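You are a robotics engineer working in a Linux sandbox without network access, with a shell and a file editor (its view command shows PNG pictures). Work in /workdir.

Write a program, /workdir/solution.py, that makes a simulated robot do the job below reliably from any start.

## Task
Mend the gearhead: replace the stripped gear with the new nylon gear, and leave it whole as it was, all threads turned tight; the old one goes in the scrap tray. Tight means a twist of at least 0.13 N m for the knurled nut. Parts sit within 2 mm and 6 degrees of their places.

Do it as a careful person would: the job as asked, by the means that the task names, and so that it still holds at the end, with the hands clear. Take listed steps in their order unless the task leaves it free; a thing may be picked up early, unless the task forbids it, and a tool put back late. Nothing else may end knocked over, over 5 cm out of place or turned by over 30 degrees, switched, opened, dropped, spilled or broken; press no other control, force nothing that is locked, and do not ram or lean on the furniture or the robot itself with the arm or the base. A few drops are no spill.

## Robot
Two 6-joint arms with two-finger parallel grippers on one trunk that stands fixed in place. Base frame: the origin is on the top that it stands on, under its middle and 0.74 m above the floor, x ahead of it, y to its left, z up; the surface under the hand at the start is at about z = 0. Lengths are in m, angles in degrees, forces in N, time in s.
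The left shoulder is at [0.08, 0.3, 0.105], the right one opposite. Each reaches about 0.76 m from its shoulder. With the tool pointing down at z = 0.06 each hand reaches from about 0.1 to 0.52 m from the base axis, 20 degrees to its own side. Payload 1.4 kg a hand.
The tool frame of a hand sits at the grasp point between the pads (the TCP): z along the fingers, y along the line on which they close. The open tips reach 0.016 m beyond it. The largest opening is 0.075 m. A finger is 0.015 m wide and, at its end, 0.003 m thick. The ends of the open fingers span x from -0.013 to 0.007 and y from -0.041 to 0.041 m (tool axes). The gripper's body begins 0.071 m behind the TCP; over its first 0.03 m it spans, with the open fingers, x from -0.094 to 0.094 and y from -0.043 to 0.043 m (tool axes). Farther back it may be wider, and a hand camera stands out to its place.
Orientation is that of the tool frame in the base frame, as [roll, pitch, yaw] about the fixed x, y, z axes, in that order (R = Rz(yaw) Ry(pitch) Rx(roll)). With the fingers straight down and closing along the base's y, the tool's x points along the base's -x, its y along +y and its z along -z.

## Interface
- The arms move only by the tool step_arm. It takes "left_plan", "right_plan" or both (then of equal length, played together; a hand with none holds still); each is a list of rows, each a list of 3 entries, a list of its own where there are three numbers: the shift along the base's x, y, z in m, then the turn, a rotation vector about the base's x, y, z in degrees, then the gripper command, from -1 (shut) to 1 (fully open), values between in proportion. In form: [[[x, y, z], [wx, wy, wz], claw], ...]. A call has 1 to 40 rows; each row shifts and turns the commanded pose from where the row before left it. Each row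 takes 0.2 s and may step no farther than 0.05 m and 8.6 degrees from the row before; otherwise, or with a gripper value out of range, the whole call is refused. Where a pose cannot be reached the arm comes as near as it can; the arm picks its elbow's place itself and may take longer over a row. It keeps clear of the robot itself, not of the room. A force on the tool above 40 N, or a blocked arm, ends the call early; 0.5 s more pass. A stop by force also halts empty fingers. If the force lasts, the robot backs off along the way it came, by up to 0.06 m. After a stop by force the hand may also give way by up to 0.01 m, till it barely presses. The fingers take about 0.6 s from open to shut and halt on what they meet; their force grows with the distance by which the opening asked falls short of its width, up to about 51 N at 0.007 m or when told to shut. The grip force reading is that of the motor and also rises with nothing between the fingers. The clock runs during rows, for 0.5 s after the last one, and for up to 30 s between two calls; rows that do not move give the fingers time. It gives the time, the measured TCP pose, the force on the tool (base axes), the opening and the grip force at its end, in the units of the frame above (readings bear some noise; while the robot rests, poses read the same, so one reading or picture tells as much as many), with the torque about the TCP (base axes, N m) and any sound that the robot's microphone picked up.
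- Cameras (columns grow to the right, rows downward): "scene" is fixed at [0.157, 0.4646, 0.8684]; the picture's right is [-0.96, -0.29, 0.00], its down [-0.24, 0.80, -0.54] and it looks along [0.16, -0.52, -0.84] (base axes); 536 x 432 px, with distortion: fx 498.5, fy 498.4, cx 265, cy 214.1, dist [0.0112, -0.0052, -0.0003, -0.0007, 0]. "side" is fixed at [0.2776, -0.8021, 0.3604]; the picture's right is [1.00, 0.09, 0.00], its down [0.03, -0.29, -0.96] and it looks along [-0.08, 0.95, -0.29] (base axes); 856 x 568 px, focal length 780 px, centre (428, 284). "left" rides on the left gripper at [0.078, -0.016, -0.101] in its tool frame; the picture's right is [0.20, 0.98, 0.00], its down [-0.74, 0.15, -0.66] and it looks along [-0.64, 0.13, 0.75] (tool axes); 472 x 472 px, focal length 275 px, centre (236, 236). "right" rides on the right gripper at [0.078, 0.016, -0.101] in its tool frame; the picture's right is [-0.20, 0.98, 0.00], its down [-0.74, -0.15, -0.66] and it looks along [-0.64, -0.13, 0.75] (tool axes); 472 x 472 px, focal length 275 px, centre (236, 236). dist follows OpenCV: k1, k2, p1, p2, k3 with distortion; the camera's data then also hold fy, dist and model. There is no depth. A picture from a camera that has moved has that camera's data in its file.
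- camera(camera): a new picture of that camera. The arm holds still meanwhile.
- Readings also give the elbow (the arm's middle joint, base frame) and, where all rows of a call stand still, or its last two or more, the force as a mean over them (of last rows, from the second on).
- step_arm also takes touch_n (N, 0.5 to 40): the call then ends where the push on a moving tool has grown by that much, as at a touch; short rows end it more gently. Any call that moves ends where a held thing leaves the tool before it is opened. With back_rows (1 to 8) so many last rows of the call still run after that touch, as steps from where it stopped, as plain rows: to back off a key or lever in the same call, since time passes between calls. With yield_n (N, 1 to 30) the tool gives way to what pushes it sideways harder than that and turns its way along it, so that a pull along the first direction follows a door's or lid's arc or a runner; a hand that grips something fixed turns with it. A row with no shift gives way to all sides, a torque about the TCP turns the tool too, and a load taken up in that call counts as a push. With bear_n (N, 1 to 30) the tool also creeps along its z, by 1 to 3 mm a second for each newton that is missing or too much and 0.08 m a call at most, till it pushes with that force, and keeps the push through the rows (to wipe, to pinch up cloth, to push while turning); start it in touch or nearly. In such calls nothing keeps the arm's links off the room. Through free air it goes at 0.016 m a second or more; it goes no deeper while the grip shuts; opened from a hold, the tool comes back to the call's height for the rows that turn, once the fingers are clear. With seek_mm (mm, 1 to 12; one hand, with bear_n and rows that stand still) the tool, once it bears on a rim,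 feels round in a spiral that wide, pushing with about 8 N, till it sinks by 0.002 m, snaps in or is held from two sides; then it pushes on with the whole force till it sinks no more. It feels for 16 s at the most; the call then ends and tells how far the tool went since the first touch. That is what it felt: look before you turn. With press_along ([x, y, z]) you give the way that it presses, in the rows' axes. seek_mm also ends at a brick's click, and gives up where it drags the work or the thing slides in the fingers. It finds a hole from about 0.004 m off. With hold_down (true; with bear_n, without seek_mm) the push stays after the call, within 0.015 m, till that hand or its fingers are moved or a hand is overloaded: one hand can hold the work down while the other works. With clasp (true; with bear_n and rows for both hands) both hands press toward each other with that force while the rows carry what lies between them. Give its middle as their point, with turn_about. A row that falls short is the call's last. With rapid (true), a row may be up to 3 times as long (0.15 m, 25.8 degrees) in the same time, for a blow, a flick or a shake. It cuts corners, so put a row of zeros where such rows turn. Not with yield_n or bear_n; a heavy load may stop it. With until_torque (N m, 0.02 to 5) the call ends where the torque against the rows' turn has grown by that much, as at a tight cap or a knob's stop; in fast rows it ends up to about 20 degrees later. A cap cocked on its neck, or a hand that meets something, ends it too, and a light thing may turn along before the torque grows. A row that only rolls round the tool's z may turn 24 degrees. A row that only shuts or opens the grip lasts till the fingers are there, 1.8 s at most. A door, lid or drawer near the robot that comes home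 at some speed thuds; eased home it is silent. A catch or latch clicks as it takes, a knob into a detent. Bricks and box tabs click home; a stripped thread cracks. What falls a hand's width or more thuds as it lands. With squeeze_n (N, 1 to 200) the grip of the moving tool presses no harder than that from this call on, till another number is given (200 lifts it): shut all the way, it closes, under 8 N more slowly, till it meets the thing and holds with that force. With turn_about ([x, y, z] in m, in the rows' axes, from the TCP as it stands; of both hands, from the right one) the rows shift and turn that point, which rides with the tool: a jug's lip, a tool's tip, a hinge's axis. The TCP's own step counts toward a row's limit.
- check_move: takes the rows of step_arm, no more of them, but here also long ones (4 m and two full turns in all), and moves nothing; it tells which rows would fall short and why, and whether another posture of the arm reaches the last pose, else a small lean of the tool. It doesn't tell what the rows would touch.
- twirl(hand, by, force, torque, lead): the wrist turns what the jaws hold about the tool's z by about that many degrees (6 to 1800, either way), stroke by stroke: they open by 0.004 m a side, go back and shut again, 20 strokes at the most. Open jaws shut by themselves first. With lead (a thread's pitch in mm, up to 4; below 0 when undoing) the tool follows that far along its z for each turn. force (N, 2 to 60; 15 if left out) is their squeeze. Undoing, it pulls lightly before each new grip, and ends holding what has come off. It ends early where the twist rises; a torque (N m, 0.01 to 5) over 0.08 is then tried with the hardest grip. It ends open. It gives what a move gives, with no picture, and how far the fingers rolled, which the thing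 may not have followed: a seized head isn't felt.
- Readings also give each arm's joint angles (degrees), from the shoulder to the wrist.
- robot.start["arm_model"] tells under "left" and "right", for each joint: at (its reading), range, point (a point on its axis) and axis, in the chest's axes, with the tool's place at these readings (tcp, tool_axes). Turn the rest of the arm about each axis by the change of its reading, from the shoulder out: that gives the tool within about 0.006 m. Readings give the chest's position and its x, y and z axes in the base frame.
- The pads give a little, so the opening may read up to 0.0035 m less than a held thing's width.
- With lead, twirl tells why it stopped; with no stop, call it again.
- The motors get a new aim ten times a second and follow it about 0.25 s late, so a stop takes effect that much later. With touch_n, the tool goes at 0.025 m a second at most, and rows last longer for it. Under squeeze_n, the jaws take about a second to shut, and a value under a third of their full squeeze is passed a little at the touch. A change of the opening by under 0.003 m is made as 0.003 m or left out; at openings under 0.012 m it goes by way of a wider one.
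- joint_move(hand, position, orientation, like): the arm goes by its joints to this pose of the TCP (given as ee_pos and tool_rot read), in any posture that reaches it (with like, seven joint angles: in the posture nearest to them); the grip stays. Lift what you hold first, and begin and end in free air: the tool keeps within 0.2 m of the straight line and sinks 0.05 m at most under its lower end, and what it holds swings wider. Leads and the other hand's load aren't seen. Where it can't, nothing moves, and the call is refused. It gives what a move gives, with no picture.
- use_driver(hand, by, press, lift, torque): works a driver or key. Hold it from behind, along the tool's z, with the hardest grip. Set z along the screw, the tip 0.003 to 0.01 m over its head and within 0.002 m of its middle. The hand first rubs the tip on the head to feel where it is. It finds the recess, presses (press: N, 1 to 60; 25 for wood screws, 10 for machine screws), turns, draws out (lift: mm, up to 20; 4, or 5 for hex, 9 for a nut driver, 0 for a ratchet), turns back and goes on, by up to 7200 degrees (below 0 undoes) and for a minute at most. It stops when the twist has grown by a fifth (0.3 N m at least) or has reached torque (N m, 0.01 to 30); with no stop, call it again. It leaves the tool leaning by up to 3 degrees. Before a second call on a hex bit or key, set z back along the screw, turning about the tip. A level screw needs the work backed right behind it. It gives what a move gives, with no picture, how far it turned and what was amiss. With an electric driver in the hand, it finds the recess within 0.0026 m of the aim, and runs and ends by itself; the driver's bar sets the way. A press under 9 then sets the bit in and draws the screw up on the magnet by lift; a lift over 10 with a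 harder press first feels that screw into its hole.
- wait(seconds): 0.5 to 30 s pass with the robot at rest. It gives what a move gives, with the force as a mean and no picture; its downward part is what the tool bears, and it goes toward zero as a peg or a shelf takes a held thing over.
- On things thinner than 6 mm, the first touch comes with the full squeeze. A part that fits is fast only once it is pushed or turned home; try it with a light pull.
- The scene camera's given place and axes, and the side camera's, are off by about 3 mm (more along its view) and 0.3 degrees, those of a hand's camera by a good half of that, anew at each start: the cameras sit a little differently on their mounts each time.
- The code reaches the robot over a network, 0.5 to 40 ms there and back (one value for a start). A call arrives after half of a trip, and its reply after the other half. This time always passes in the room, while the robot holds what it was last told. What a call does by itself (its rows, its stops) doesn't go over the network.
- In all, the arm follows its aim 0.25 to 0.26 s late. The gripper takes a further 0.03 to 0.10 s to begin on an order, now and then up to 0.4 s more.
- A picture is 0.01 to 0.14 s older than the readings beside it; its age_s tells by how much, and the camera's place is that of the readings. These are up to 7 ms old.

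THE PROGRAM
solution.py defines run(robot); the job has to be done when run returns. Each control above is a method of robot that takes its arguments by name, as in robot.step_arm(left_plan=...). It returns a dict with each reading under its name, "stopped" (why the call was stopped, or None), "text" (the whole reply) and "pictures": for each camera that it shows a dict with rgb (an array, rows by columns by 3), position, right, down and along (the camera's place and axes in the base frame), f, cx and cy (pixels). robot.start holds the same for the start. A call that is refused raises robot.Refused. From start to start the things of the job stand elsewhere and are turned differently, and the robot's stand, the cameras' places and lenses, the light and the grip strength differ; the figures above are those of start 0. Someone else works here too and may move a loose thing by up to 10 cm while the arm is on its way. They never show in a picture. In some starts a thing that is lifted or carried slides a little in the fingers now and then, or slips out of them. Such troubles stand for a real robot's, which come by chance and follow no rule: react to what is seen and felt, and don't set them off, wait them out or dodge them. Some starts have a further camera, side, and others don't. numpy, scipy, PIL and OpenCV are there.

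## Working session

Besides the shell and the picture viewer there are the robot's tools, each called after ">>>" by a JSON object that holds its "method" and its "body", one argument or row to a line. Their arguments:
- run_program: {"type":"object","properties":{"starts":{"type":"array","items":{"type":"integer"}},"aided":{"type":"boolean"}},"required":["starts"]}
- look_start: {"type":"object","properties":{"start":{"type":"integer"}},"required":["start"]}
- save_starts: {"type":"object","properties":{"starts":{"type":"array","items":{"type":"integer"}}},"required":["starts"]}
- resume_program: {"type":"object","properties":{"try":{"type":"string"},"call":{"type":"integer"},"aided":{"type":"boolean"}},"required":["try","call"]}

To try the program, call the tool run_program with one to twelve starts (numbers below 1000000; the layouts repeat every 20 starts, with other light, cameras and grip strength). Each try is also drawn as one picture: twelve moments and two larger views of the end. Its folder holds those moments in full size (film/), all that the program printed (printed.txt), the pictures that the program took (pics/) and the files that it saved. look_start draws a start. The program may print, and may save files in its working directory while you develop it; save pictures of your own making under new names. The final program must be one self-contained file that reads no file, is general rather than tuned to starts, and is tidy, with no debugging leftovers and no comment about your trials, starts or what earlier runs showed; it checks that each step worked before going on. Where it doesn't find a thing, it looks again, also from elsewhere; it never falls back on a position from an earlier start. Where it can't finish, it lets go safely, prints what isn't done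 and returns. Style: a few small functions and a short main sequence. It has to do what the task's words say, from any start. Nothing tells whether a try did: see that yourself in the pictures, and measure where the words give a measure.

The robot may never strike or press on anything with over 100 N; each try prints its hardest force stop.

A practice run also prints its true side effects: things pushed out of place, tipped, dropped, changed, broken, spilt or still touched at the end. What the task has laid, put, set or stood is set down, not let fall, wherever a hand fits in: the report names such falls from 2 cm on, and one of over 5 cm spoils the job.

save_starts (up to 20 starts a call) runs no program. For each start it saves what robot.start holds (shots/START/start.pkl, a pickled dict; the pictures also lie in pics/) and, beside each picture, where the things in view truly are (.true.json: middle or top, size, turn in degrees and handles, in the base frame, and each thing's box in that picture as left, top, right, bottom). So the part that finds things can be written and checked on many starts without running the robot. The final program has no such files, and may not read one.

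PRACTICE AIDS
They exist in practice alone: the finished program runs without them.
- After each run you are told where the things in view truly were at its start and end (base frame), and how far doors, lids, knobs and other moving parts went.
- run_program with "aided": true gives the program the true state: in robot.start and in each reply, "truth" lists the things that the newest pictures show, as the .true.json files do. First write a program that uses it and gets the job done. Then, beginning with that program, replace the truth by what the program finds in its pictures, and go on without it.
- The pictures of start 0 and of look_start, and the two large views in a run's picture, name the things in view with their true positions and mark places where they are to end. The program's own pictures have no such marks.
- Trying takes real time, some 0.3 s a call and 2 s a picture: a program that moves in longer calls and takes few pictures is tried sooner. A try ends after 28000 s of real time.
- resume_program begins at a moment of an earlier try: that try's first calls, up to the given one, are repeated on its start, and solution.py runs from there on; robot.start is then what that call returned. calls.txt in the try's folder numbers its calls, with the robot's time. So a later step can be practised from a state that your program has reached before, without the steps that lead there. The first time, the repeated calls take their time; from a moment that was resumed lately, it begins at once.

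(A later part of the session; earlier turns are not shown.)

```bash
cd /workdir; sed -n 340,660p dev/c6_job.py; cat dev/c5_nut.py
```

```text
                if all(inner < norm((spot[:3, 3] - hand.foot)[:2]) < outer for hand in hands):
                    cost, tool = self.grasp(arm, part, spot, self.turned_holds(part), heights)
                    if cost < 1 and (taker is None or self.grasp(taker, part, tool @ part.hold, None, heights)[0] < 1):
                        return tool @ part.hold
        raise Trouble(f"there is no room for the {part.name}")

    def park(self, arm, taker=None):
        """Stands the held part on the mat, at a spot that still looks bare from close by."""
        part = arm.load
        for _ in range(4):
            spot = self.free_spot(arm, taker)
            self.carry(arm, spot @ inverse(part.hold))
            self.sight(arm)
            patch = self.bench.patch(apply(spot, part.kind.hull))
            note("spot", (spot[:3, 3] * 1000, (patch & self.taken).sum(), patch.sum()))
            if (patch & self.taken).sum() < 0.3 * patch.sum():
                return self.set_down(arm, spot @ inverse(part.hold))
            self.bench.bare &= ~self.taken
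        raise Trouble(f"there is no room for the {part.name}")

    def pick(self, arm, part, tool):
        """Tries once to pick up a loose part: True if it is held, False if it was elsewhere, None if it didn't show."""
        self.use(arm).travel(tool, min(OPEN, part.kind.width + 2 * SLACK))
        for rise in 0.03, None:
            self.sight(arm)
            if not self.spot(part):
                return None
            last, tool = tool, self.choose(part, arm)[1]
            if tool is None or norm(gap(tool, last)[:2]) > (0.02 if rise else 0.006):
                return False
            arm.move(*arm.way(arm.pose(), raised(tool, rise or 0.02)), min(OPEN, part.kind.width + SLACK + 4 * MM),
                     lead=arm.lag())
        self.take(arm, part, tool, part.kind.width)
        return True

    def pinch(self, arm, part):
        """The best way to take a tumbled part, or None: the tool's pose, the part's width there and its rest."""
        options, heights = [], self.heights(part)
        for body, placed in zip(part.kind.bodies, part.bodies(part.pose)):
            for tool, width, rest in pinches(part.kind, part.pose, body):
                tight = max(0, 0.008 - self.bench.room(heights, arm, tool, min(OPEN, width + 1.5 * SLACK)))
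                cost = tight / (2 * MM) + 4 * np.arccos(rest[2, 2]) + 6 * abs(tool[2, 1]) + 3 * (1 + tool[2, 2])
                cost += 0.3 * abs(arm.roll(tool)) + 4 * arm.stops_near(tool) + (width < part.kind.hull[:, 0].max())
                cost += 20 * norm(tool[:2, 3] - placed.mean(0)[:2])
                if tight < 0.02 and abs(arm.roll(tool)) < 100 * DEG:
                    options.append((cost + arm.lean(tool, raised(tool, 0.03)) / (2 * DEG), tool, width, rest))
            heights = np.maximum(heights, self.bench.stack([placed]))
        options = sorted((option for option in options if option[0] < np.inf), key=first)
        return next((way for _, *way in options if arm.reaches(way[0])), None)

    def shows_hollow(self, T):
        """Whether the newest picture shows the cover, about level at T, with its hollow up and not its label."""
        pixels = self.view.project(apply(T, line((0, -0.04, 0.029), (0, 0.04, 0.029))[:, 0]))
        blue = sample(self.view.mask("blue"), pixels[None])[0][self.view.free(pixels)]
        note("hollow", (blue.sum(), len(blue), T[2, 2]))
        return T[2, 2] > 0.97 and blue.sum() > 0.75 * max(len(blue), 20)

    def turn_over(self, arm, part):
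        """Turns the cover over where it stands on the mat, if the hand has room at both of its ends."""
        def grasp(grip, along):
            return self.grasp(arm, part, part.pose, [inverse(spun(grip) @ down((along, 0, 0.026), 0))])

        ways = [(*grasp(grip, along), *grasp(grip, -along)) for grip in part.kind.grips for along in (0.048, -0.048)]
        start_cost, start, end_cost, end = min(ways, key=lambda way: way[0] + way[2])
        note("turn over", (start_cost, end_cost))
        if start_cost + end_cost < 4:
            arm.travel(start, OPEN)
            self.sight(arm)
            arm.come_down(start)
            arm.upend(start, end)

    def set_up(self, part):
        """Sets a tumbled part on the mat, as upright as the hand can. False if the part showed, None if it didn't."""
        arm, last = self.nearest(part.pose), part.pose
        found = self.inspect(arm, part)
        if found is None:
            return None
        part.pose = found
        way = self.pinch(arm, part) if norm((part.hull().mean(0) - last[:3, 3])[:2]) < 0.025 else None
        note("pinch", (way[0][:3, 3] * 1000, way[0][:3, 2], way[1], np.arccos(way[2][2, 2]) / DEG) if way else ())
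        if way is not None:
            flipped = part is self.cover and self.shows_hollow(found)
            arm.travel(way[0], min(OPEN, way[1] + 1.5 * SLACK))
            self.sight(arm)
            arm.move(raised(way[0], 0.035), lead=arm.lag())
            self.sight(arm)
            self.take(arm, part, *way)
            self.draw_up(arm)
            self.park(arm)
            if flipped:
                self.turn_over(arm, part)
        part.pose = level(part.hull().mean(0) * [1, 1, 0], heading(part.pose))
        return False

    def fetch(self, arm, part):
        """Gets a loose part into this hand from wherever it is; the other hand brings it nearer if need be."""
        if arm.load is part and part.rest is None:
            return
        for hand in self.arms:
            if hand.load is part:
                self.park(hand, arm)
        guesses, shown = self.hunt(part), None if part.pose is None else True
        for _ in range(12):
            if shown is None:
                part.pose = next(guesses)
            hand, tool = self.choose(part, *sorted(self.arms, key=lambda hand: hand is not arm))
            shown = None if hand is None else self.pick(hand, part, tool)
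            if shown and hand is arm and part.hold[2, 2] < -np.cos(3 * DEG) and self.suits(arm, part, part.hold):
                return
            if shown:
                self.park(hand, arm)
            if shown is None:
                shown = self.set_up(part)
        raise Trouble(f"the {part.name} cannot be picked up")

    # ------------------------------------------------------------ the gearhead

    def along(self, arm, tools):
        """Of some tool poses, the one with the camera looking along the gearhead."""
        return min(tools, key=lambda tool: 2 * abs(wrap(heading(tool) - heading(self.frame) - np.pi / 2, np.pi))
                   + abs(arm.roll(tool)))

    def seat_grasp(self, arm, part):
        return self.along(arm, [part.seat @ inverse(hold) for hold in part.kind.holds() if self.suits(arm, part, hold)])

    def nearest(self, T):
        return min(self.arms, key=lambda arm: norm((T[:3, 3] - arm.foot)[:2]))

    def arm_for(self, part):
        if part.kind is NUT:
            return self.nearest(part.seat)
        leans = {arm: arm.lean(raised(self.seat_grasp(arm, part), part.kind.entry + 0.006)) for arm in self.arms}
        return min(self.arms, key=lambda arm: leans[arm] / DEG + (arm.side == "left"))

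    def approach(self, arm, part, tool):
        """Brings the open fingers over a fitted part, and makes sure of where they are."""
        arm.travel(tool, min(OPEN, part.kind.width + SLACK + 8 * MM * (part.kind is not NUT)))
        self.sight(arm)
        arm.move(raised(tool, 0.025), lead=arm.lag())
        if not self.sight(arm):
            raise Mishap("the gearhead is not where it was seen")

    def lift_out(self, arm, part):
        """Draws a fitted part straight up off its pins."""
        tool = self.seat_grasp(arm, part)
        self.approach(arm, part, tool)
        self.take(arm, part, tool, part.kind.width)
        self.draw_up(arm)

    def line_up(self, arm, seat):
        """Brings the held part to rest just over the pins of a seat."""
        part, over = arm.load, raised(seat, arm.load.kind.entry + 0.003)
        if part.has_slid():
            raise Mishap(f"the {part.name} has slid in the fingers")
        arm.move(*arm.way(arm.pose(), raised(over, 0.004) @ inverse(part.hold)), lead=arm.lag())
        arm.settle(over @ inverse(part.hold), 0.5 * MM, 2)
        for _ in range(3):
            self.sight(arm)
            note("miss", gap(arm.pose() @ part.hold, seat) * np.repeat([1000, 1 / DEG], 3))
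            if arm.settle(over @ inverse(part.hold), 0.45 * MM):
                break

    def meshing_seats(self, part):
        """The seats of a part, turned so that a gear's teeth fall between those of the pinion that drives it."""
        if not part.kind.teeth:
            return [part.seat]
        driver = self.new_gear if part is self.output else self.brass
        phase = (heading(self.frame) - heading(driver.pose)) * PINION
        return [level(part.seat[:3, 3], heading(self.frame) + (phase + k * 2 * np.pi) / part.kind.teeth)
                for k in range(part.kind.teeth)]

    def push_home(self, arm, seat):
        """Lowers a part that is on its pins; a gear is turned a little if its teeth meet. Tells whether it is home."""
        part = arm.load
        for share in (0, 1 / 3, -1 / 3, 1 / 6, 1 / 2) if part.kind.teeth else (0, 0):
            tool = seat @ spun(share * 2 * np.pi / max(part.kind.teeth, 1)) @ inverse(part.hold)
            if share:
                arm.settle(at_height(tool, arm.pose()[2, 3] + 0.003), MM, 3)
            arm.sink(raised(tool, -0.003), 3 * MM)
            self.sight(arm)
            note("home", gap(arm.pose() @ part.hold, seat) * np.repeat([1000, 1 / DEG], 3))
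            if (arm.pose() @ part.hold)[2, 3] < seat[2, 3] + 1.5 * MM:
                return True
        return False

    def insert(self, arm, part):
        """Sets the held part on its pins."""
        tool = self.along(arm, [seat @ inverse(part.hold) for seat in self.meshing_seats(part)])
        part.seat = tool @ part.hold
        self.carry(arm, tool)
        self.sight(arm)
        for shift in TRIES:
            seat = part.seat @ shift
            self.line_up(arm, seat)
            entered = arm.sink(raised(seat, part.kind.entry - 0.004) @ inverse(part.hold), 1.5 * MM)
            if entered and self.push_home(arm, seat):
                self.release(arm, seat[2, 3])
                part.fitted = True
                return
        raise Mishap(f"the {part.name} does not go onto its seat")

    def unscrew(self, arm, nut):
        """Turns a nut off its stud and holds it."""
        wrench = Wrench(arm, nut.seat[:3, 3])
        self.approach(arm, nut, wrench.tool(wrench.low))
        arm.move(wrench.tool(wrench.low), lead=arm.lag(), pace=0.012)
        wrench.undo()
        self.have(arm, nut, NUT.holds()[0])

    def screw_on(self, arm, nut):
        """Starts the held nut on its stud and turns it tight."""
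        nut.hold = nut.hold @ spun(heading(inverse(nut.hold)))
        wrench = Wrench(arm, nut.seat[:3, 3] + [0, 0, NUT.entry])
        self.carry(arm, wrench.tool(wrench.high))
        self.sight(arm)
        for shift in TRIES[1:5]:
            self.line_up(arm, level(nut.seat[:3, 3], heading(wrench.tool(wrench.high))) @ shift)
            if wrench.start(nut):
                arm.load, nut.pose, nut.fitted = None, nut.seat, True
                return wrench.tighten()
        raise Mishap("a nut does not take its thread")

    # ------------------------------------------------------------ the steps

    def remove(self, arm, part):
        if part.fitted:
            (self.unscrew if part.kind is NUT else self.lift_out)(self.use(arm), part)

    def take_off(self, part):
        """Takes a part off the gearhead, and stands it on the mat or, if it is scrap, in the tray."""
        arm = self.arm_for(part)
        self.remove(arm, part)
        if part is self.old_gear:
            return self.scrap(part)
        self.fetch(arm, part)
        self.park(arm)

    def scrap(self, part):
        """Stands a part in the middle of the scrap tray."""
        guesses, shown = self.hunt(self.tray), self.tray.pose is not None
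        for roll in np.tile([0, 70, -70], 3) * DEG:
            if not shown:
                for arm in self.arms:
                    if arm.load is part:
                        self.park(arm)
                self.tray.pose = next(guesses)
            arm = self.nearest(self.tray.pose)
            self.fetch(arm, part)
            last = self.tray.pose
            arm.travel(arm.facing(last[:3, 3], roll))
            self.sight(arm)
            shown = self.spot(self.tray)
            if shown and norm(gap(self.tray.pose, last)[:2]) < 0.025:
                floor, holds = raised(self.tray.pose, TRAY_FLOOR), self.turned_holds(part)
                for _, tool in self.grasps(arm, part, floor, holds, self.heights(self.tray)):
                    if arm.reaches(tool):
                        arm.travel(tool)
                        self.set_down(arm, tool, TRAY_FLOOR)
                        return self.check_tray(arm, part)
        raise Trouble("the scrap tray cannot be reached")

    def check_tray(self, arm, part):
        """Makes sure that the tray is round the part that was just stood in it."""
        arm.travel(arm.pose())
        self.sight(arm)
        if self.spot(self.tray) and norm(gap(part.pose, self.tray.pose)[:2]) > 0.04:
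            raise Mishap(f"the {part.name} has not ended in the tray")

    def put_on(self, part):
        """Fetches a part and fits it."""
        arm = self.arm_for(part)
        self.remove(arm, part)
        self.fetch(arm, part)
        (self.screw_on if part.kind is NUT else self.insert)(arm, part)

    def recover(self, part):
        """Frees the hand after a mishap, and looks for where the part has got to."""
        arm = self.active
        if arm.load is not None and arm.holds(part.width):
            return self.park(arm)
        if arm.load is not None:
            arm.load, part.pose = None, arm.pose() @ part.hold
        arm.move(min(OPEN, max(part.kind.width, arm.read("opening")) + SLACK))
        arm.travel(arm.pose())
        if part.pose is None:
            return
        part.fitted = False
        if norm(gap(part.pose, part.seat)[:2]) < 0.03:
            self.sight(arm)
            part.fitted = any(self.measure(part, raised(part.seat, rise), MM) is not None for rise in (0, 0.003, 0.006))
        part.pose = part.seat if part.fitted else level(part.pose[:3, 3] * [1, 1, 0], heading(part.pose))

    def do(self, step, part):
        note("STEP", self, None, step.__name__, part.name)
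        for attempt in range(6):
            try:
                if attempt:
                    self.recover(part)
                return step(part)
            except Mishap as mishap:
                print(f"{mishap}; trying again".capitalize())
                note("MISHAP", str(mishap))
        raise Trouble(f"the {part.name} keeps going wrong")

    def withdraw(self, arm):
        """Sets down what a hand still holds, and takes the hand out of the way."""
        for _ in range(3):
            try:
                if arm.load is not None and arm.holds(arm.load.width):
                    self.park(self.use(arm))
                arm.load = None
                if arm not in self.resting:
                    arm.move(min(OPEN, arm.read("opening") + SLACK))
                return self.rest(arm)
            except (Trouble, self.robot.Refused) as trouble:
                print(f"The {arm.side} hand is not clear yet: {trouble}")


# ---------------------------------------------------------------- the nuts

SPAN = 116 * DEG
LEAD = 1 * MM / (2 * np.pi)
THREAD = 2060 * DEG
# The wrist winds up by one degree for about 0.1 N m.
SNUG, FIRM, TIGHT = np.array([0.7, 1.5, 2.1]) * DEG


class Wrench:
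    """A hand that turns a nut, which stands at place, stroke by stroke."""

    def __init__(self, arm, place):
        self.arm, self.place, self.hold = arm, np.array(place), NUT.holds()[0]
        self.low, self.high = (sign * next((span for span in SPAN - np.arange(0, 60, 4) * DEG
                                            if arm.lean(self.tool(sign * span)) < 10 * DEG), 0) for sign in (-1, 1))
        self.roll, self.lead, self.turned = 0.0, np.zeros(6), 0.0

    def tool(self, roll):
        return level(self.place, self.arm.bearing(self.place) + roll) @ inverse(self.hold)

    def arc(self, roll):
        start, self.roll = self.roll, roll
        return [self.tool(angle) for angle in np.linspace(start, roll, int(abs(roll - start) / (22 * DEG)) + 2)[1:]]

    def regrip(self, roll):
        """Opens the fingers and rolls back round the nut."""
        self.hold = NUT.holds()[0]
        self.arm.swing(NUT.width + SLACK, *self.arc(roll), lead=self.lead)
        self.lead[:3] += 0.6 * self.arm.miss(self.tool(roll))[:3]

    def turn(self, roll):
        """Turns the nut with the hardest grip. Gives the angle by which the wrist is wound up."""
        by = roll - self.roll
        self.place[2] += LEAD * by
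        self.turned += abs(by)
        self.arm.swing(*[0.0][:int(self.arm.jaws > 0)], *self.arc(roll), lead=self.lead)
        note("turn", (self.turned / DEG, self.arm.lag()[5] / DEG, self.arm.miss(self.tool(roll))[:3] * 1000, self.lead[:3] * 1000))
        if not self.arm.holds(NUT.width):
            raise Mishap("the fingers have come off a nut")
        return self.arm.lag()[5] * np.sign(by)

    def undo(self):
        """Turns the nut till a light pull lifts it."""
        self.arm.settle(self.tool(self.low), 1.2 * MM, 2)
        self.roll, self.lead[:3] = self.low, self.arm.lag()[:3]
        while self.turned < 1.6 * THREAD:
            self.turn(self.high)
            if self.arm.pull():
                return
            self.regrip(self.low)
        raise Mishap("a nut does not come off")

    def start(self, nut):
        """Presses the held nut on its stud and turns it once. Tells whether the thread has taken it."""
        self.hold, self.roll, self.turned = nut.hold, self.high, 0.0
        self.place[:2] = (self.arm.pose() @ nut.hold)[:2, 3]
        self.place[2] = nut.seat[2, 3] + NUT.entry
        self.arm.sink(raised(self.tool(self.high), -0.004), 1.5 * MM, 0.007)
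        note("on stud", (gap(self.arm.pose() @ nut.hold, nut.seat)[:3] * 1000,))
        self.lead[:3] = self.arm.lag()[:3] - 0.003 * UP[:3]
        self.turn(self.low)
        self.lead[2] += 0.004
        self.arm.shift(0.004 * UP)
        self.place[:2] = nut.seat[:2, 3]
        return not self.arm.pull()

    def tighten(self):
        """Runs the nut down, and turns it on in small steps till the wrist is wound up enough."""
        while self.turned + self.high - self.low < 0.85 * THREAD:
            self.regrip(self.high)
            self.turn(self.low)
        twists, bearing = [], 0.0
        twist = most = 0.0
        while twist < TIGHT and bearing < 50 * DEG and self.turned < 1.6 * THREAD:
            if self.roll < self.low + 4 * DEG:
                self.regrip(self.high)
            step = min(np.clip(12 * (TIGHT - twist), 4 * DEG, 20 * DEG), self.roll - self.low)
            twists.append(self.turn(self.roll - step))
            twist = twists[-1] - min(np.median(twists[:8]), DEG)
            most, bearing = max(most, twist), (bearing + step) * (twist > SNUG)
        self.arm.shift(-self.arm.lag() * [0, 0, 0, 0, 0, 0.7])
        self.arm.move(NUT.width + SLACK, raised(self.arm.pose(), 0.025), lead=self.lead)
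        note("tight", (self.turned / DEG, most / DEG))
        if most < FIRM:
            raise Mishap("a nut does not get tight")
```

```bash
cd /workdir; cat dev/show.sh; ls -d */ ; ls tries 2>/dev/null | tail -20; cat dev/devtools.py | head -80
```

```text
#!/bin/bash
# show.sh run [from [to]] : compact log
awk -v a=${2:-0} -v b=${3:-99999} '/^[0-9]+ /{n=$1} n>=a&&n<=b' /workdir/runs/$1/log.txt | sed -E 's/knurled //g; s/ +/ /g; s/\[ /[/g; s/stopped in row.*//; s/gearhead //g' | cut -c1-${W:-170}
dev/
pics/
runs/
shots/
start0/
import pickle,time,os,sys,numpy as np,cv2
np.set_printoptions(precision=3,suppress=True,linewidth=200)
T0=time.time(); LOG=[None]; CNT=[0]; STEP=[-1]; QUIET=[False,False]
def load(run):
    out=[]
    with open('/workdir/runs/%s/trace.pkl'%run,'rb') as f:
        while True:
            try: out.append(pickle.load(f))
            except EOFError: return out
def log(*a):
    if any(QUIET): return
    if LOG[0] is None: LOG[0]=open('log.txt','a',buffering=1)
    print(*a,file=LOG[0])
def note(tag,view=None,fit=None,*more):
    if any(QUIET): return
    if tag=='STEP':
        STEP[0]+=1; checkpoint(view,'%02d'%STEP[0]); return log('=====',more[0].replace('_',' '),more[1])
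    if tag=='LIES':
        part,T,score=more; ims=[]; log('  # LIES',part.name,'score %.2f'%score,(T[:3,3]*1000).round(),'tilt %.0f'%np.degrees(np.arccos(np.clip(T[2,2],-1,1))),'views',len(view))
        for v in view:
            im=v.rgb[...,::-1].copy()
            for b in part.bodies(T): cv2.polylines(im,[cv2.convexHull(np.int32(v.project(b)*8))],True,(0,0,255),1,cv2.LINE_AA,3)
            ims.append(im[:380])
        os.makedirs('fits',exist_ok=True); cv2.imwrite('fits/%03d_lies.jpg'%CNT[0],np.hstack(ims)); return
    if fit is None: return log('  #',tag,*[np.round(v,2) if isinstance(v,(float,np.ndarray)) else v for v in (view if isinstance(view,tuple) else (view,))])
    log('  #',tag,'share %.2f n %d'%(fit.share,fit.count),np.round(fit.x*1000,1),*more)
    im=cv2.resize(view.rgb[...,::-1],None,fx=2,fy=2,interpolation=cv2.INTER_CUBIC).copy()
    for p,s,h in zip(fit.pixels,fit.seen,fit.hit):
        if s: cv2.circle(im,tuple(np.int32(np.clip((p+.5)*16,-1e5,1e5))),8,(0,0,255) if h else (255,0,255),-1,cv2.LINE_AA,3)
    os.makedirs('fits',exist_ok=True); cv2.imwrite('fits/%03d_%s.jpg'%(CNT[0],tag.replace(' ','_')),im[:720])
def brief(t):
    return ' | '.join('%s %s t%s y%s'%(x['name'][:14],(np.array(x['centre'])*1000).round().astype(int).tolist(),x['tilt'],int(x['yaw'])) for x in t if 'centre' in x and x['name'].split()[-1] in('nut','gear','cover'))
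class Spy:
    def __init__(s,r,replay=None):
        s.r=r; s.start=r.start; s.Refused=r.Refused; s.f=open('trace.pkl','wb'); s.tr=None; s.old=[]
        if replay:
            s.old=load(replay[0])[:replay[1]+1]; s.start=s.old.pop(0)[2]; QUIET[0]=True
        pickle.dump(('start',{},s.start),s.f); s.last=s.start
    def __getattr__(s,name):
        def f(**kw):
            t=time.time(); CNT[0]+=1
            if not s.old: QUIET[0]=False
            try:
                if s.old:
                    n,kw0,r=s.old.pop(0)
                    if n!=name: QUIET[0]=False; log('REPLAY MISMATCH',CNT[0],n,name); raise SystemExit('replay mismatch')
                    kw=kw0
                else: r=getattr(s.r,name)(**kw)
            except s.Refused as e: log(CNT[0],name,'REFUSED',e); raise
            if name!='check_move': s.last=r
            pickle.dump((name,kw,{k:v for k,v in r.items() if k!='text'}),s.f); s.f.flush()
            h=kw.get('hand') or ('left' if 'left_plan' in kw else 'right')
            o={k:(round(v,3) if isinstance(v,float) else v) for k,v in kw.items() if not k.endswith('plan')}
            if name=='check_move':
                if 'short' in r['text']: log(CNT[0],'check',h[0],len(kw[h+'_plan']),r['text'][28:130])
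            elif name=='camera': log(CNT[0],name,kw['camera'])
            else:
                pl=kw.get(h+'_plan'); d=''
                if pl: d='n%d d%s w%s g%.1f'%(len(pl),(np.sum([x[0] for x in pl],0)*1000).round(1),np.sum([x[1] for x in pl],0).round(1),(pl[-1][2]+1)*37.5)
                ex=[f'{k}: {v}' for k,v in r.items() if k not in ('text','truth','pictures','stopped','clock') and not k.startswith(('left_','right_','chest')) and 'joints allow' not in k]
                o.pop('rapid',0)
                if 'clock' in r: log(CNT[0],name[:4],h[0],d,o or '','-> t%.0f/%.0f'%(r['clock'],time.time()-T0),(np.array(r[h+'_ee_pos'])*1000).round(1),'F',r.get(h+'_mean force',r[h+'_wrist_force']),'Mz',r[h+'_moment'][2],'o%.1f gf%.0f'%(r[h+'_opening']*1000,r[h+'_finger_force']),r['stopped'] or '',*ex)
                else: log(CNT[0],name,o,*ex)
            if r.get('truth'):
                b=set(brief(r['truth']).split(' | '))
                if s.tr is not None and b-s.tr: log('     truth:',' | '.join(sorted(b-s.tr)))
                s.tr=b
            return r
        return f
def save(name,obj): pickle.dump(obj,open(name+'.pkl','wb'))
ARM=('aim','jaws','error','spread','looked_at','fixes','mount','angles')
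def checkpoint(job,name):
    st=dict(call=CNT[0],start=job.robot.start,frame=job.frame,bare=job.bench.bare,resting=[a.side for a in job.resting],
        arms={a.side:({k:getattr(a,k) for k in ARM},{k:v for k,v in a.reply.items() if k!='pictures'},None if a.load is None else job.parts.index(a.load)) for a in job.arms},
        parts=[(p.name,p.pose,p.fitted,p.hold,p.seat) for p in job.parts])
    pickle.dump(st,open('cp%s.pkl'%name,'wb')); log('=== checkpoint',name,'after call',CNT[0])
def restore(Job,spy,path):
    st=pickle.load(open('/workdir/runs/'+path+'.pkl','rb')); spy.start=st['start']; CNT[0]=st['call']
    job=Job(spy); job.frame=st['frame']; job.bench.bare=st['bare']; job.lay_out()
    for p,(n,ps,f,h,seat) in zip(job.parts,st['parts']):
```

```bash
cd /workdir; ls runs | tail -30; W=190 bash dev/show.sh 041_start109 25 400 | grep -v '# at\|# locate\|camera' | tail -70
```

```text
035_start164
036_start159
037_start144
038_start223
038_start224
038_start225
038_start226
038_start227
038_start228
038_start229
038_start230
038_start231
038_start232
038_start233
038_start234
039_start224
039_start231
040_start224
041_start104
041_start106
041_start107
041_start109
041_start110
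041_start111
041_start114
041_start124
041_start130
041_start131
041_start144
041_start150
259 check l 18 row 16, 17, 18 (row 16: the arm would meet the robot's body; short by 0.015 m and 7.0 degrees; no clea
260 check l 20 row 18, 19, 20 (row 18: the arm would meet the robot's body; short by 0.013 m and 3.0 degrees; no clea
261 check l 16 row 14, 15, 16 (row 14: the arm would meet the robot's body; short by 0.015 m and 6.0 degrees; no clea
262 check l 18 row 16, 17, 18 (row 16: the arm would meet the robot's body; short by 0.017 m and 4.0 degrees; no clea
263 check l 12 row 12 (row 12: the arm would meet the robot's body; short by 0.005 m and 0.0 degrees; no clear postur
264 check l 23 row 23 (row 23: the arm would meet the robot's body; short by 0.005 m and 0.0 degrees; no clear postur
265 check l 10 row 9, 10 (row 9: the arm would meet the robot's body; short by 0.034 m and 0.0 degrees; no clear post
266 check l 12 row 11, 12 (row 11: the arm would meet the robot's body; short by 0.032 m and 0.0 degrees; no clear po
267 check l 10 row 9, 10 (row 9: the arm would meet the robot's body; short by 0.023 m and 0.0 degrees; no clear post
268 check l 14 row 13, 14 (row 13: the arm would meet the robot's body; short by 0.023 m and 0.0 degrees; no clear po
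269 check l 12 row 11, 12 (row 11: the arm would meet the robot's body; short by 0.044 m and 0.0 degrees; no clear po
270 check l 13 row 12, 13 (row 12: the arm would meet the robot's body; short by 0.044 m and 0.0 degrees; no clear po
271 check l 14 row 13, 14 (row 13: the arm would meet the robot's body; short by 0.102 m and 1.0 degrees; no clear po
272 check l 15 row 14, 15 (row 14: the arm would meet the robot's body; short by 0.102 m and 1.0 degrees; no clear po
273 check l 10 row 9, 10 (row 9: the arm would meet the robot's body; short by 0.007 m and 0.0 degrees; no clear post
274 check l 20 row 19, 20 (row 19: the arm would meet the robot's body; short by 0.007 m and 0.0 degrees; no clear po
275 check l 21 row 19, 20, 21 (row 19: the arm would meet the robot's body; short by 0.011 m and 6.0 degrees; no clea
276 check l 22 row 20, 21, 22 (row 20: the arm would meet the robot's body; short by 0.014 m and 3.0 degrees; no clea
277 check l 23 row 20, 21, 22, 23 (row 20: the arm would meet the robot's body; short by 0.006 m and 3.0 degrees; no 
278 check l 24 row 22, 23, 24 (row 22: the arm would meet the robot's body; short by 0.018 m and 4.0 degrees; no clea
279 check l 25 row 24, 25 (row 24: the arm would meet the robot's body; short by 0.033 m and 0.0 degrees; no clear po
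280 check l 26 row 25, 26 (row 25: the arm would meet the robot's body; short by 0.032 m and 0.0 degrees; no clear po
281 check l 27 row 26, 27 (row 26: the arm would meet the robot's body; short by 0.026 m and 0.0 degrees; no clear po
282 check l 28 row 27, 28 (row 27: the arm would meet the robot's body; short by 0.027 m and 0.0 degrees; no clear po
placing at [0.069 0.058 0. ] roll 88.03774545479706
 # carry [55.84 55.84 55.84 55.84 55.83 55.82 55.81 55.81 55.79 55.78]
285 step l n11 d[-189.6 -12.2 38.4] w[-0.6 4.5 58.9] g0.0 -> t83/237 [62.3 45.5 60. ] F [0.7, 0.5, -0.3] Mz -0.06 o18.9 gf52 
 truth: new nylon gear [73, 59, 39] t0 y135
286 step l n1 d[-0.4 -1.5 -24.2] w[-0.1 0.2 0.3] g0.0 -> t84/239 [60.7 45.7 37.9] F [0.0, -0.5, -0.2] Mz -0.01 o18.9 gf52 
 truth: new nylon gear [71, 60, 17] t0 y135
287 step l n1 d[0.4 -1.5 -3. ] w[0.1 -0. -0. ] g0.0 -> t84/241 [61.3 43.5 34.6] F [0.1, -0.1, 0.1] Mz -0.02 o18.9 gf52 
 truth: new nylon gear [72, 58, 14] t0 y135
288 step l n1 d[0.2 -0.5 -3. ] w[0.1 -0. -0.1] g0.0 -> t85/242 [61.5 42.7 31.7] F [-0.7, -0.4, 0.1] Mz -0.01 o18.9 gf52 
 truth: new nylon gear [72, 57, 10] t0 y135
289 step l n1 d[0.1 -0. -3. ] w[0.1 -0. -0.1] g0.0 -> t86/243 [61.7 42.8 28.4] F [-0.1, 1.0, 1.1] Mz 0.04 o18.9 gf52 
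 truth: new nylon gear [72, 57, 8] t0 y135
290 step l n1 d[0.1 -0.1 -3. ] w[-0.1 0. -0.1] g0.0 -> t86/244 [62.3 42.9 28.4] F [-0.6, 1.1, 3.8] Mz 0.02 o18.9 gf52 
291 step l n1 d[0.1 -0.1 -3. ] w[-0.1 0. -0.1] g0.0 -> t87/246 [61.6 42.9 28.2] F [0.6, 0.2, 6.8] Mz -0.02 o18.9 gf52 
292 step l n1 d[0.1 -0.1 -3. ] w[-0.1 0. -0.1] g0.0 -> t88/247 [61.3 42.8 28. ] F [0.3, 0.0, 11.4] Mz 0.0 o18.9 gf52 
 truth: new nylon gear [72, 57, 8] t0 y134
293 step l n1 d[-0.3 -0.5 5.7] w[0.1 -0. 0.1] g0.0 -> t89/250 [61.2 42.9 28.5] F [0.5, 0.2, 2.3] Mz -0.03 o18.9 gf52 
 # set down 0.57
294 step l n4 d[0.3 0.9 30.1] w[0. -0. 0.] g28.9 -> t90/251 [61.6 43.4 28.8] F [0.5, 0.4, -0.8] Mz -0.01 o29.0 gf0 left hand out of reach, approached as far as the arm can: row 2 (row 2: the
 # MISHAP the left hand was stopped on its way
295 step l n1 d[0. 0. 0.] w[0. 0. 0.] g39.0 -> t91/252 [61.8 42.2 29.6] F [-0.07, 1.38, -0.6] Mz 0.0 o38.9 gf0 
296 check l 4 row 1, 2, 3 (row 1: the arm would meet the robot's body; short by 0.034 m and 0.0 degrees; another pos
297 step l n13 d[1.5 1.5 101.4] w[-0.3 -0.1 0.1] g39.0 -> t92/254 [61.8 42.2 29.6] F [-0.5, -0.3, 0.3] Mz -0.02 o38.9 gf0 left hand out of reach, approached as far as the arm can: row 1 (row
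 # MISHAP the left hand was stopped on its way
298 step l n1 d[0. 0. 0.] w[0. 0. 0.] g48.9 -> t92/255 [61.9 42.1 29.6] F [0.25, -0.12, 0.05] Mz -0.04 o49.1 gf0 
299 check l 4 row 1, 2, 3 (row 1: the arm would meet the robot's body; short by 0.034 m and 0.0 degrees; another pos
300 step l n13 d[1.3 2.6 100.6] w[-0.1 -0.1 0.1] g48.9 -> t93/257 [61.9 42.1 29.6] F [-0.5, -0.3, -0.5] Mz 0.02 o49.1 gf0 left hand out of reach, approached as far as the arm can: row 1 (row
 # MISHAP the left hand was stopped on its way
301 step l n1 d[0. 0. 0.] w[0. 0. 0.] g59.1 -> t94/259 [61.7 42. 29.6] F [0.07, 0.15, -0.22] Mz 0.03 o59.0 gf0 
302 check l 4 row 1, 2, 3 (row 1: the arm would meet the robot's body; short by 0.034 m and 0.0 degrees; another pos
303 step l n13 d[1.3 2.6 100.6] w[-0.1 -0.1 0.1] g59.1 -> t95/260 [61.7 42. 29.6] F [-0.2, 0.3, 0.3] Mz 0.03 o59.0 gf0 left hand out of reach, approached as far as the arm can: row 1 (row 1:
 # MISHAP the left hand was stopped on its way
304 step l n1 d[0. 0. 0.] w[0. 0. 0.] g69.0 -> t96/261 [61.8 42. 29.6] F [0.37, -0.13, -0.1] Mz 0.02 o69.1 gf0 
305 check l 4 row 1, 2, 3 (row 1: the arm would meet the robot's body; short by 0.034 m and 0.0 degrees; another pos
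306 step l n13 d[1.5 2.7 100.6] w[-0.1 -0.1 0.1] g69.0 -> t96/262 [61.8 42. 29.6] F [0.1, 0.5, 0.0] Mz 0.01 o69.1 gf0 left hand out of reach, approached as far as the arm can: row 1 (row 1: 
 # MISHAP the left hand was stopped on its way
TROUBLE the new gear keeps going wrong
307 step l n1 d[0. 0. 0.] w[0. 0. 0.] g75.0 -> t97/263 [61.9 42. 29.6] F [0.1, -0.05, 0.34] Mz 0.04 o75.0 gf0 
308 check l 10 row 1, 2, 3 (row 1: the arm would meet the robot's body; short by 0.034 m and 0.0 degrees; another pos
309 step l n15 d[202.4 283.4 91.9] w[2.7 -1.5 9.1] g75.0 -> t98/265 [61.9 42. 29.6] F [-0.1, 0.4, -0.5] Mz -0.04 o75.0 gf0 left hand out of reach, approached as far as the arm can: row 1 (ro
310 step l n1 d[0. 0. 0.] w[0. 0. 0.] g75.0 -> t99/266 [61.9 42. 29.6] F [0.18, 0.01, 0.06] Mz 0.0 o75.0 gf0 
311 check l 10 row 1, 2, 3 (row 1: the arm would meet the robot's body; short by 0.034 m and 0.0 degrees; another pos
312 step l n15 d[202.3 283.4 91.9] w[2.7 -1.5 9. ] g75.0 -> t100/268 [61.9 42. 29.6] F [-1.2, -0.2, -0.4] Mz 0.04 o75.0 gf0 left hand out of reach, approached as far as the arm can: row 1 (r
313 step l n1 d[0. 0. 0.] w[0. 0. 0.] g75.0 -> t100/269 [61.9 42. 29.6] F [-0.04, 0.25, 0.08] Mz 0.01 o75.0 gf0 
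314 check l 10 row 1, 2, 3 (row 1: the arm would meet the robot's body; short by 0.034 m and 0.0 degrees; another pos
315 step l n15 d[202.3 283.4 91.9] w[2.7 -1.5 9. ] g75.0 -> t101/271 [61.9 42. 29.6] F [-0.1, -0.4, 0.6] Mz -0.05 o75.0 gf0 left hand out of reach, approached as far as the arm can: row 1 (r
```

```bash
cd /workdir; W=190 bash dev/show.sh 041_start106 25 400 | grep -v '# at\|# locate\|camera' | head -120
```

```text
27 step r n7 d[-7. 4. -2.4] w[3.3 -0.4 80.4] g75.0 -> t26/59 [218.4 -128.6 122.6] F [1.3, 2.3, 1.5] Mz -0.04 o75.0 gf0 
30 step r n10 d[0.2 0.8 3.1] w[-3.2 3.9 -159.6] g75.0 -> t29/65 [219.1 -127.9 125.3] F [2.6, 0.9, 0.3] Mz 0.01 o75.0 gf0 
 # survey new gear 0.9995002 [221.57 -333.34 0. ]
 # survey scrap tray 0.7100801 [220.65 181.16 0. ]
case (0.125, -0.225)
=== checkpoint 00 after call 31
===== place new gear
32 check r 8 row 8 (row 8: the arm would meet the robot's body; short by 0.004 m and 0.0 degrees; no clear posture
33 check r 10 row 10 (row 10: the arm would meet the robot's body; short by 0.003 m and 0.0 degrees; no clear postu
36 step r n7 d[2. -200.1 -2. ] w[0.3 -3. 49.4] g39.5 -> t34/79 [220.3 -330.1 125.3] F [-1.2, -0.3, -1.0] Mz -0.05 o40.0 gf0 
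 # search new gear 0.02 0.9995002
 # new gear share 0.97 n 180 [0.2 -0.2 -0. -0. 0.2 12.2] [222.723 -330.336 -0.021] 24.701435973369215
39 step r n7 d[-2. 4.5 -73.3] w[0.3 1.3 -35.2] g33.5 -> t37/86 [218.4 -325.1 51.9] F [0.4, -1.0, 0.4] Mz -0.03 o34.0 gf0 
 # search new gear 0.02 0.9995002
 # new gear share 0.95 n 190 [0.1 0.2 -0.1 0. 0.2 6.9] [222.457 -330.806 -0.054] 25.098411183564245
42 step r n2 d[-0. -0.7 -10.1] w[-0.1 -0.6 0.1] g33.5 -> t38/91 [217.8 -325.8 40.7] F [0.1, 0.2, 0.6] Mz 0.01 o34.0 gf0 
43 step r n2 d[0.5 -0. -14.9] w[0. 0.1 0.2] g33.5 -> t39/92 [218.4 -326.5 26.2] F [-0.3, -0.2, 1.1] Mz -0.01 o34.0 gf0 
44 step r n1 d[-0.1 0.4 -3.3] w[0.1 0.2 0.2] g33.5 -> t40/93 [217.7 -325.8 22.4] F [-0.5, -0.5, 0.5] Mz -0.01 o34.0 gf0 
 # take [0.66 0.37 -0.58]
45 step r n2 d[0. 0. 0.] w[0. 0. 0.] g0.0 -> t41/95 [217.7 -325.7 22.2] F [-0.7, -0.12, 0.39] Mz -0.02 o18.8 gf55 
 truth: new nylon gear [217, -327, 8] t0 y-65
 # hold share 0.99 n 142 [0.3 -0.1 -0.1 -0.4 1.1 1.2] [-0.469 -0.065 23.308] [0.543 -0.113]
47 check r 13 row 12, 13 (row 12: the arm would meet the robot's body; short by 0.019 m and 0.0 degrees; no clear p
48 check r 14 row 13, 14 (row 13: the arm would meet the robot's body; short by 0.019 m and 0.0 degrees; no clear p
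placing at [0.125 -0.225 0. ] roll -34.48342386354303
 # carry [56.33 56.33 56.33 56.33 91.32 91.32 91.32]
51 step r n10 d[-101.5 105.9 68.8] w[0.1 1.1 34.7] g0.0 -> t44/105 [116.9 -218.9 90.3] F [0.5, -0.3, 0.1] Mz 0.05 o18.8 gf55 
 truth: new nylon gear [120, -221, 75] t0 y-30
52 step r n3 d[-0.6 0.2 -59.2] w[-0.1 0.3 -0. ] g0.0 -> t45/108 [114.2 -221.9 78.1] F [0.9, -0.8, 1.2] Mz 0.03 o19.0 gf55 
 truth: new nylon gear [117, -225, 63] t7 y-30
 # MISHAP the right hand was stopped on its way
 # carry [91.66 91.66 63.52 63.52 63.52 56.47 56.42 56.37]
 truth: new nylon gear [118, -224, 63] t6 y-30
54 step r n9 d[164.4 -61. -23. ] w[0.1 -1.7 -15.8] g0.0 -> t47/115 [277. -281.4 48.1] F [-1.0, 0.5, -0.9] Mz -0.04 o18.8 gf55 stops so far: 1, the hardest at 47 N
 truth: new nylon gear [277, -282, 34] t6 y-46
 # hold share 0.64 n 91 [0.7 -0. 0. 0.6 4.5 -3.6] [-0.992 -0.072 23.337] [0.285 -0.08 ]
 # spot [284. -288. 0.] 1 99
56 step r n1 d[1.2 -2. -18. ] w[-0.1 -0.6 0.3] g0.0 -> t48/118 [280.2 -283.1 32. ] F [2.2, -0.4, 0.3] Mz 0.03 o18.8 gf55 stops so far: 1, the hardest at 47 N
 truth: new nylon gear [280, -284, 18] t5 y-45
57 step r n1 d[-1.2 -0.3 -3. ] w[-0. 0.3 -0.1] g0.0 -> t49/119 [279.6 -283.7 30.1] F [0.5, 0.2, 0.6] Mz -0.01 o18.8 gf55 stops so far: 1, the hardest at 47 N
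 truth: new nylon gear [280, -284, 16] t5 y-45
58 step r n1 d[-0.9 0.3 -3. ] w[0. 0.2 -0. ] g0.0 -> t50/122 [277.4 -283.6 25.1] F [2.3, 0.2, -0.1] Mz 0.04 o18.8 gf55 stops so far: 1, the hardest at 47 N
 truth: new nylon gear [277, -284, 11] t6 y-45
59 step r n1 d[0.4 0.3 -3. ] w[-0. -0.2 -0. ] g0.0 -> t50/124 [279.3 -283.1 23.9] F [-0.7, 0.1, 0.5] Mz 0.0 o18.8 gf54 stops so far: 1, the hardest at 47 N
 truth: new nylon gear [279, -284, 10] t5 y-45
60 step r n1 d[-0.7 0.3 -3. ] w[-0. 0.1 -0. ] g0.0 -> t51/126 [279.2 -282.6 23.5] F [1.5, -0.5, 4.0] Mz 0.01 o18.8 gf55 stops so far: 1, the hardest at 47 N
 truth: new nylon gear [279, -284, 9] t5 y-45
61 step r n1 d[-0.7 0.1 -3. ] w[-0. 0.1 -0.1] g0.0 -> t52/127 [279.3 -282.9 23.4] F [0.1, 0.3, 5.6] Mz 0.02 o18.8 gf55 stops so far: 1, the hardest at 47 N
62 step r n1 d[1.6 -0.9 4.5] w[0.1 -0.2 0.2] g0.0 -> t52/129 [278.8 -282.7 23.7] F [-3.8, 0.1, 0.7] Mz 0.01 o18.8 gf55 stops so far: 1, the hardest at 47 N
 # set down 1.48
63 step r n3 d[0.1 -0. 30. ] w[-0. -0. -0.] g28.8 -> t54/131 [278.8 -283.2 49.9] F [0.5, 0.2, -2.6] Mz 0.02 o28.8 gf0 stops so far: 1, the hardest at 47 N
 truth: new nylon gear [280, -284, 8] t0 y-45
66 step r n4 d[2.2 2.1 67.3] w[0.2 -0.3 0.1] g39.5 -> t56/135 [280.9 -281.5 116.9] F [-1.4, 1.0, 0.7] Mz -0.05 o39.8 gf0 stops so far: 1, the hardest at 47 N
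 # search new gear 0.02 0.9995002
 # new gear share 0.97 n 189 [0.2 -0.1 -0. 0.2 0.1 -5.6] [285.404 -287.801 -0.01 ] 44.76619783262752
69 step r n3 d[-1. -1.1 -65.2] w[-0. 0.2 0.1] g33.5 -> t58/140 [282.5 -281.5 52.2] F [1.0, 0.2, 0.6] Mz -0.03 o33.8 gf0 stops so far: 1, the hardest at 47 N
 # search new gear 0.02 0.9995002
 # new gear share 0.96 n 192 [-0.2 -0.1 -0.1 -0.1 0.2 -3.4] [285.025 -288.139 -0.096] 44.57142548514971
72 step r n2 d[-2.9 -1.5 -10.6] w[-0. -0.1 -0.1] g33.5 -> t60/144 [278.9 -282.2 43.2] F [0.2, -0.4, -1.3] Mz 0.01 o33.8 gf0 stops so far: 1, the hardest at 47 N
73 step r n2 d[0.6 -1.3 -17.6] w[0. -0.2 -0.2] g33.5 -> t61/146 [279.6 -283.4 26.5] F [0.9, 0.2, 1.5] Mz -0.02 o33.8 gf0 stops so far: 1, the hardest at 47 N
74 step r n1 d[-0.1 -0.2 -3.7] w[-0. 0.3 -0.1] g33.5 -> t62/147 [278.7 -283.8 23.4] F [0.9, -0.4, 1.1] Mz 0.01 o33.8 gf0 stops so far: 1, the hardest at 47 N
75 step r n1 d[0.6 0.1 -1.3] w[-0. 0.3 -0.1] g33.5 -> t62/148 [278.1 -283.8 21.3] F [-1.2, 0.6, 1.6] Mz 0.0 o33.8 gf0 stops so far: 1, the hardest at 47 N
76 step r n1 d[0.8 0.2 0.3] w[-0. -0.1 -0.1] g33.5 -> t63/149 [278.3 -284.1 21.3] F [-2.1, 0.5, 2.0] Mz 0.0 o33.8 gf0 stops so far: 1, the hardest at 47 N
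 # take [0.43 0.53 0.47]
77 step r n2 d[0. 0. 0.] w[0. 0. 0.] g0.0 -> t64/152 [278. -284.3 21.4] F [-1.49, 0.08, 0.78] Mz 0.0 o19.0 gf55 stops so far: 1, the hardest at 47 N
 truth: new nylon gear [280, -285, 8] t0 y-46
 # hold share 0.95 n 140 [0.4 -0. 0.1 -0.8 -2.3 34.8] [-1.563 -0.045 22.71 ] [0.311 -0.038]
79 check r 18 row 17, 18 (row 17: the arm would meet the robot's body; short by 0.068 m and 0.0 degrees; no clear p
80 check r 20 row 19, 20 (row 19: the arm would meet the robot's body; short by 0.068 m and 0.0 degrees; no clear p
81 check r 16 row 15, 16 (row 15: the arm would meet the robot's body; short by 0.085 m and 0.0 degrees; no clear p
82 check r 18 row 17, 18 (row 17: the arm would meet the robot's body; short by 0.085 m and 0.0 degrees; no clear p
83 check r 14 row 13, 14 (row 13: the arm would meet the robot's body; short by 0.098 m and 0.0 degrees; no clear p
84 check r 15 row 14, 15 (row 14: the arm would meet the robot's body; short by 0.098 m and 0.0 degrees; no clear p
85 check r 10 row 9, 10 (row 9: the arm would meet the robot's body; short by 0.021 m and 0.0 degrees; no clear pos
86 check r 13 row 12, 13 (row 12: the arm would meet the robot's body; short by 0.023 m and 0.0 degrees; no clear p
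placing at [0.125 -0.225 0. ] roll -34.54273574115803
 # carry [55.76 55.76 55.76 62.74 62.74 68.22 90.72 90.72]
89 step r n8 d[-162.7 67.5 64.7] w[0. 0.8 15.3] g0.0 -> t67/163 [118.2 -216.9 86.8] F [1.9, 1.5, 0.7] Mz -0.02 o19.0 gf55 stops so far: 1, the hardest at 47 N
 truth: new nylon gear [123, -219, 72] t1 y-31
90 step r n3 d[-3.5 -2.4 -56.2] w[-0.5 0.4 0.7] g0.0 -> t68/167 [113.5 -219.4 31.3] F [-0.1, -1.7, 0.8] Mz -0.01 o19.0 gf55 stops so far: 1, the hardest at 47 N
 truth: new nylon gear [118, -222, 16] t0 y-30
91 step r n1 d[1.1 0.1 -3. ] w[0.1 -0.2 -0.1] g0.0 -> t69/168 [115.1 -218.9 27.1] F [0.4, 1.5, 1.4] Mz -0.02 o19.0 gf55 stops so far: 1, the hardest at 47 N
 truth: new nylon gear [120, -221, 12] t0 y-30
92 step r n1 d[0.4 -0.4 -3. ] w[0.1 -0.2 -0.2] g0.0 -> t69/171 [114.8 -219.2 23.8] F [-0.1, 0.0, 0.3] Mz 0.01 o19.0 gf55 stops so far: 1, the hardest at 47 N
 truth: new nylon gear [119, -221, 9] t0 y-30
93 step r n1 d[0.4 -0. -3. ] w[0.1 0.1 0. ] g0.0 -> t70/173 [115. -218.6 22.8] F [1.9, 1.0, 5.4] Mz -0.01 o19.0 gf55 stops so far: 1, the hardest at 47 N
 truth: new nylon gear [120, -221, 8] t0 y-30
94 step r n1 d[0.1 -0.3 -3. ] w[-0. 0.1 -0.1] g0.0 -> t71/175 [115.6 -218.9 22.6] F [0.8, -0.7, 7.9] Mz 0.01 o19.0 gf55 stops so far: 1, the hardest at 47 N
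95 step r n1 d[-0.1 -0.2 -3. ] w[-0.1 0.1 -0. ] g0.0 -> t72/177 [115.5 -218.9 22.4] F [1.5, -0.2, 11.0] Mz 0.04 o19.0 gf55 stops so far: 1, the hardest at 47 N
96 step r n1 d[-0. 0.8 4.2] w[0. -0.2 0.1] g0.0 -> t72/179 [115.2 -218.9 22.8] F [1.5, -0.6, 1.7] Mz -0.01 o19.0 gf55 stops so far: 1, the hardest at 47 N
 # set down 0.23
97 step r n3 d[0.2 0. 30. ] w[0. -0. -0.] g29.0 -> t74/182 [112.8 -219. 47.6] F [-0.2, 0.5, -3.3] Mz -0.03 o29.0 gf0 stops so far: 1, the hardest at 47 N
99 step r n7 d[140.9 -103.5 70.2] w[0.1 -1. -24.1] g29.0 -> t76/184 [254.2 -323. 116.8] F [-2.7, 0.7, -2.2] Mz -0.05 o29.0 gf0 stops so far: 1, the hardest at 47 N
=== checkpoint 01 after call 100
===== bring new gear
101 check r 8 row 7, 8 (row 7: the arm would meet the robot's body; short by 0.085 m and 0.0 degrees; no clear post
102 check r 10 row 9, 10 (row 9: the arm would meet the robot's body; short by 0.083 m and 0.0 degrees; no clear pos
105 step l n14 d[-131.8 -547.9 2.5] w[-14. -0.3 6.5] g39.5 -> t80/190 [125.9 -211. 128.1] F [-2.1, 6.0, -3.0] Mz -0.04 o40.0 gf0 stops so far: 1, the hardest at 47 N
 # search new gear 0.02 0.9995002
 # new gear share 0.99 n 199 [0. 0.3 0.1 0. -0.3 -1.3] [125.371 -224.783 0.083] 59.98907151010143
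108 step l n3 d[-3.5 -6. -70.9] w[7.4 1.4 0.1] g33.5 -> t82/196 [122.3 -216.1 62.2] F [-0.9, 1.3, -0.6] Mz 0.04 o34.0 gf0 stops so far: 1, the hardest at 47 N
 truth: new nylon gear [124, -313, 8] t1 y-34
 truth: new nylon gear [124, -316, 8] t0 y-34
 # search new gear 0.02 0
 # search new gear 0.13 0
 truth: new nylon gear [124, -319, 8] t0 y-34
111 step l n15 d[135. 553.6 68.3] w[6.6 -1.2 -6.6] g33.5 -> t86/201 [257.3 336. 128.1] F [-0.1, -0.7, -0.4] Mz 0.06 o34.0 gf0 stops so far: 1, the hardest at 47 N
114 step r n6 d[-110.9 136.4 1.9] w[-0.1 2.6 -42.4] g75.0 -> t88/203 [147.3 -185. 118.3] F [-0.1, -0.6, -0.8] Mz 0.01 o75.0 gf0 stops so far: 1, the hardest at 47 N
116 check r 6 row 4, 5, 6 (row 4: the arm would meet the robot's body; short by 0.004 m and 4.0 degrees; no clear p
117 check r 11 row 9, 10, 11 (row 9: the arm would meet the robot's body; short by 0.006 m and 2.0 degrees; no clear
120 step r n5 d[-0.2 -0.1 -0.7] w[0.9 -1.2 49.9] g75.0 -> t90/206 [144.1 -187.4 118.8] F [-1.3, -1.5, -1.5] Mz -0.01 o75.0 gf0 stops so far: 1, the hardest at 47 N
124 step r n5 d[-27.3 -30.2 -0.6] w[1. -1. 50.1] g75.0 -> t91/209 [119.8 -215.2 119.3] F [-0.2, 0.7, 1.4] Mz -0.06 o75.0 gf0 stops so far: 1, the hardest at 47 N
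128 step r n5 d[-0.7 -0.6 -0.6] w[1.2 -0.8 49.9] g75.0 -> t93/212 [117.5 -216.4 118.6] F [-0.3, 1.5, 0.5] Mz -0.05 o75.0 gf0 stops so far: 1, the hardest at 47 N
132 step r n5 d[26.1 29.9 -0.6] w[1.6 -0.8 49.9] g75.0 -> t95/215 [143.2 -188.8 116.5] F [-0.8, 0.6, 1.4] Mz 0.0 o75.0 gf0 stops so far: 1, the hardest at 47 N
 # LIES new gear score 0.51 [129. -323. 0.] tilt 0 views 5
 # pinch
134 check r 12 row 4, 5, 6, 7, 8, 9, 10, 11, 12 (row 4: the arm would meet the robot's body; short by 0.004 m and 4.
135 check r 15 row 13, 14, 15 (row 13: the arm would meet the robot's body; short by 0.018 m and 3.0 degrees; no cle
136 check r 7 row 3, 4, 5, 6, 7 (row 3: the arm would meet the robot's body; short by 0.018 m and 10.0 degrees; no 
137 check r 10 row 8, 9, 10 (row 8: the arm would meet the robot's body; short by 0.005 m and 1.0 degrees; no clear 
```

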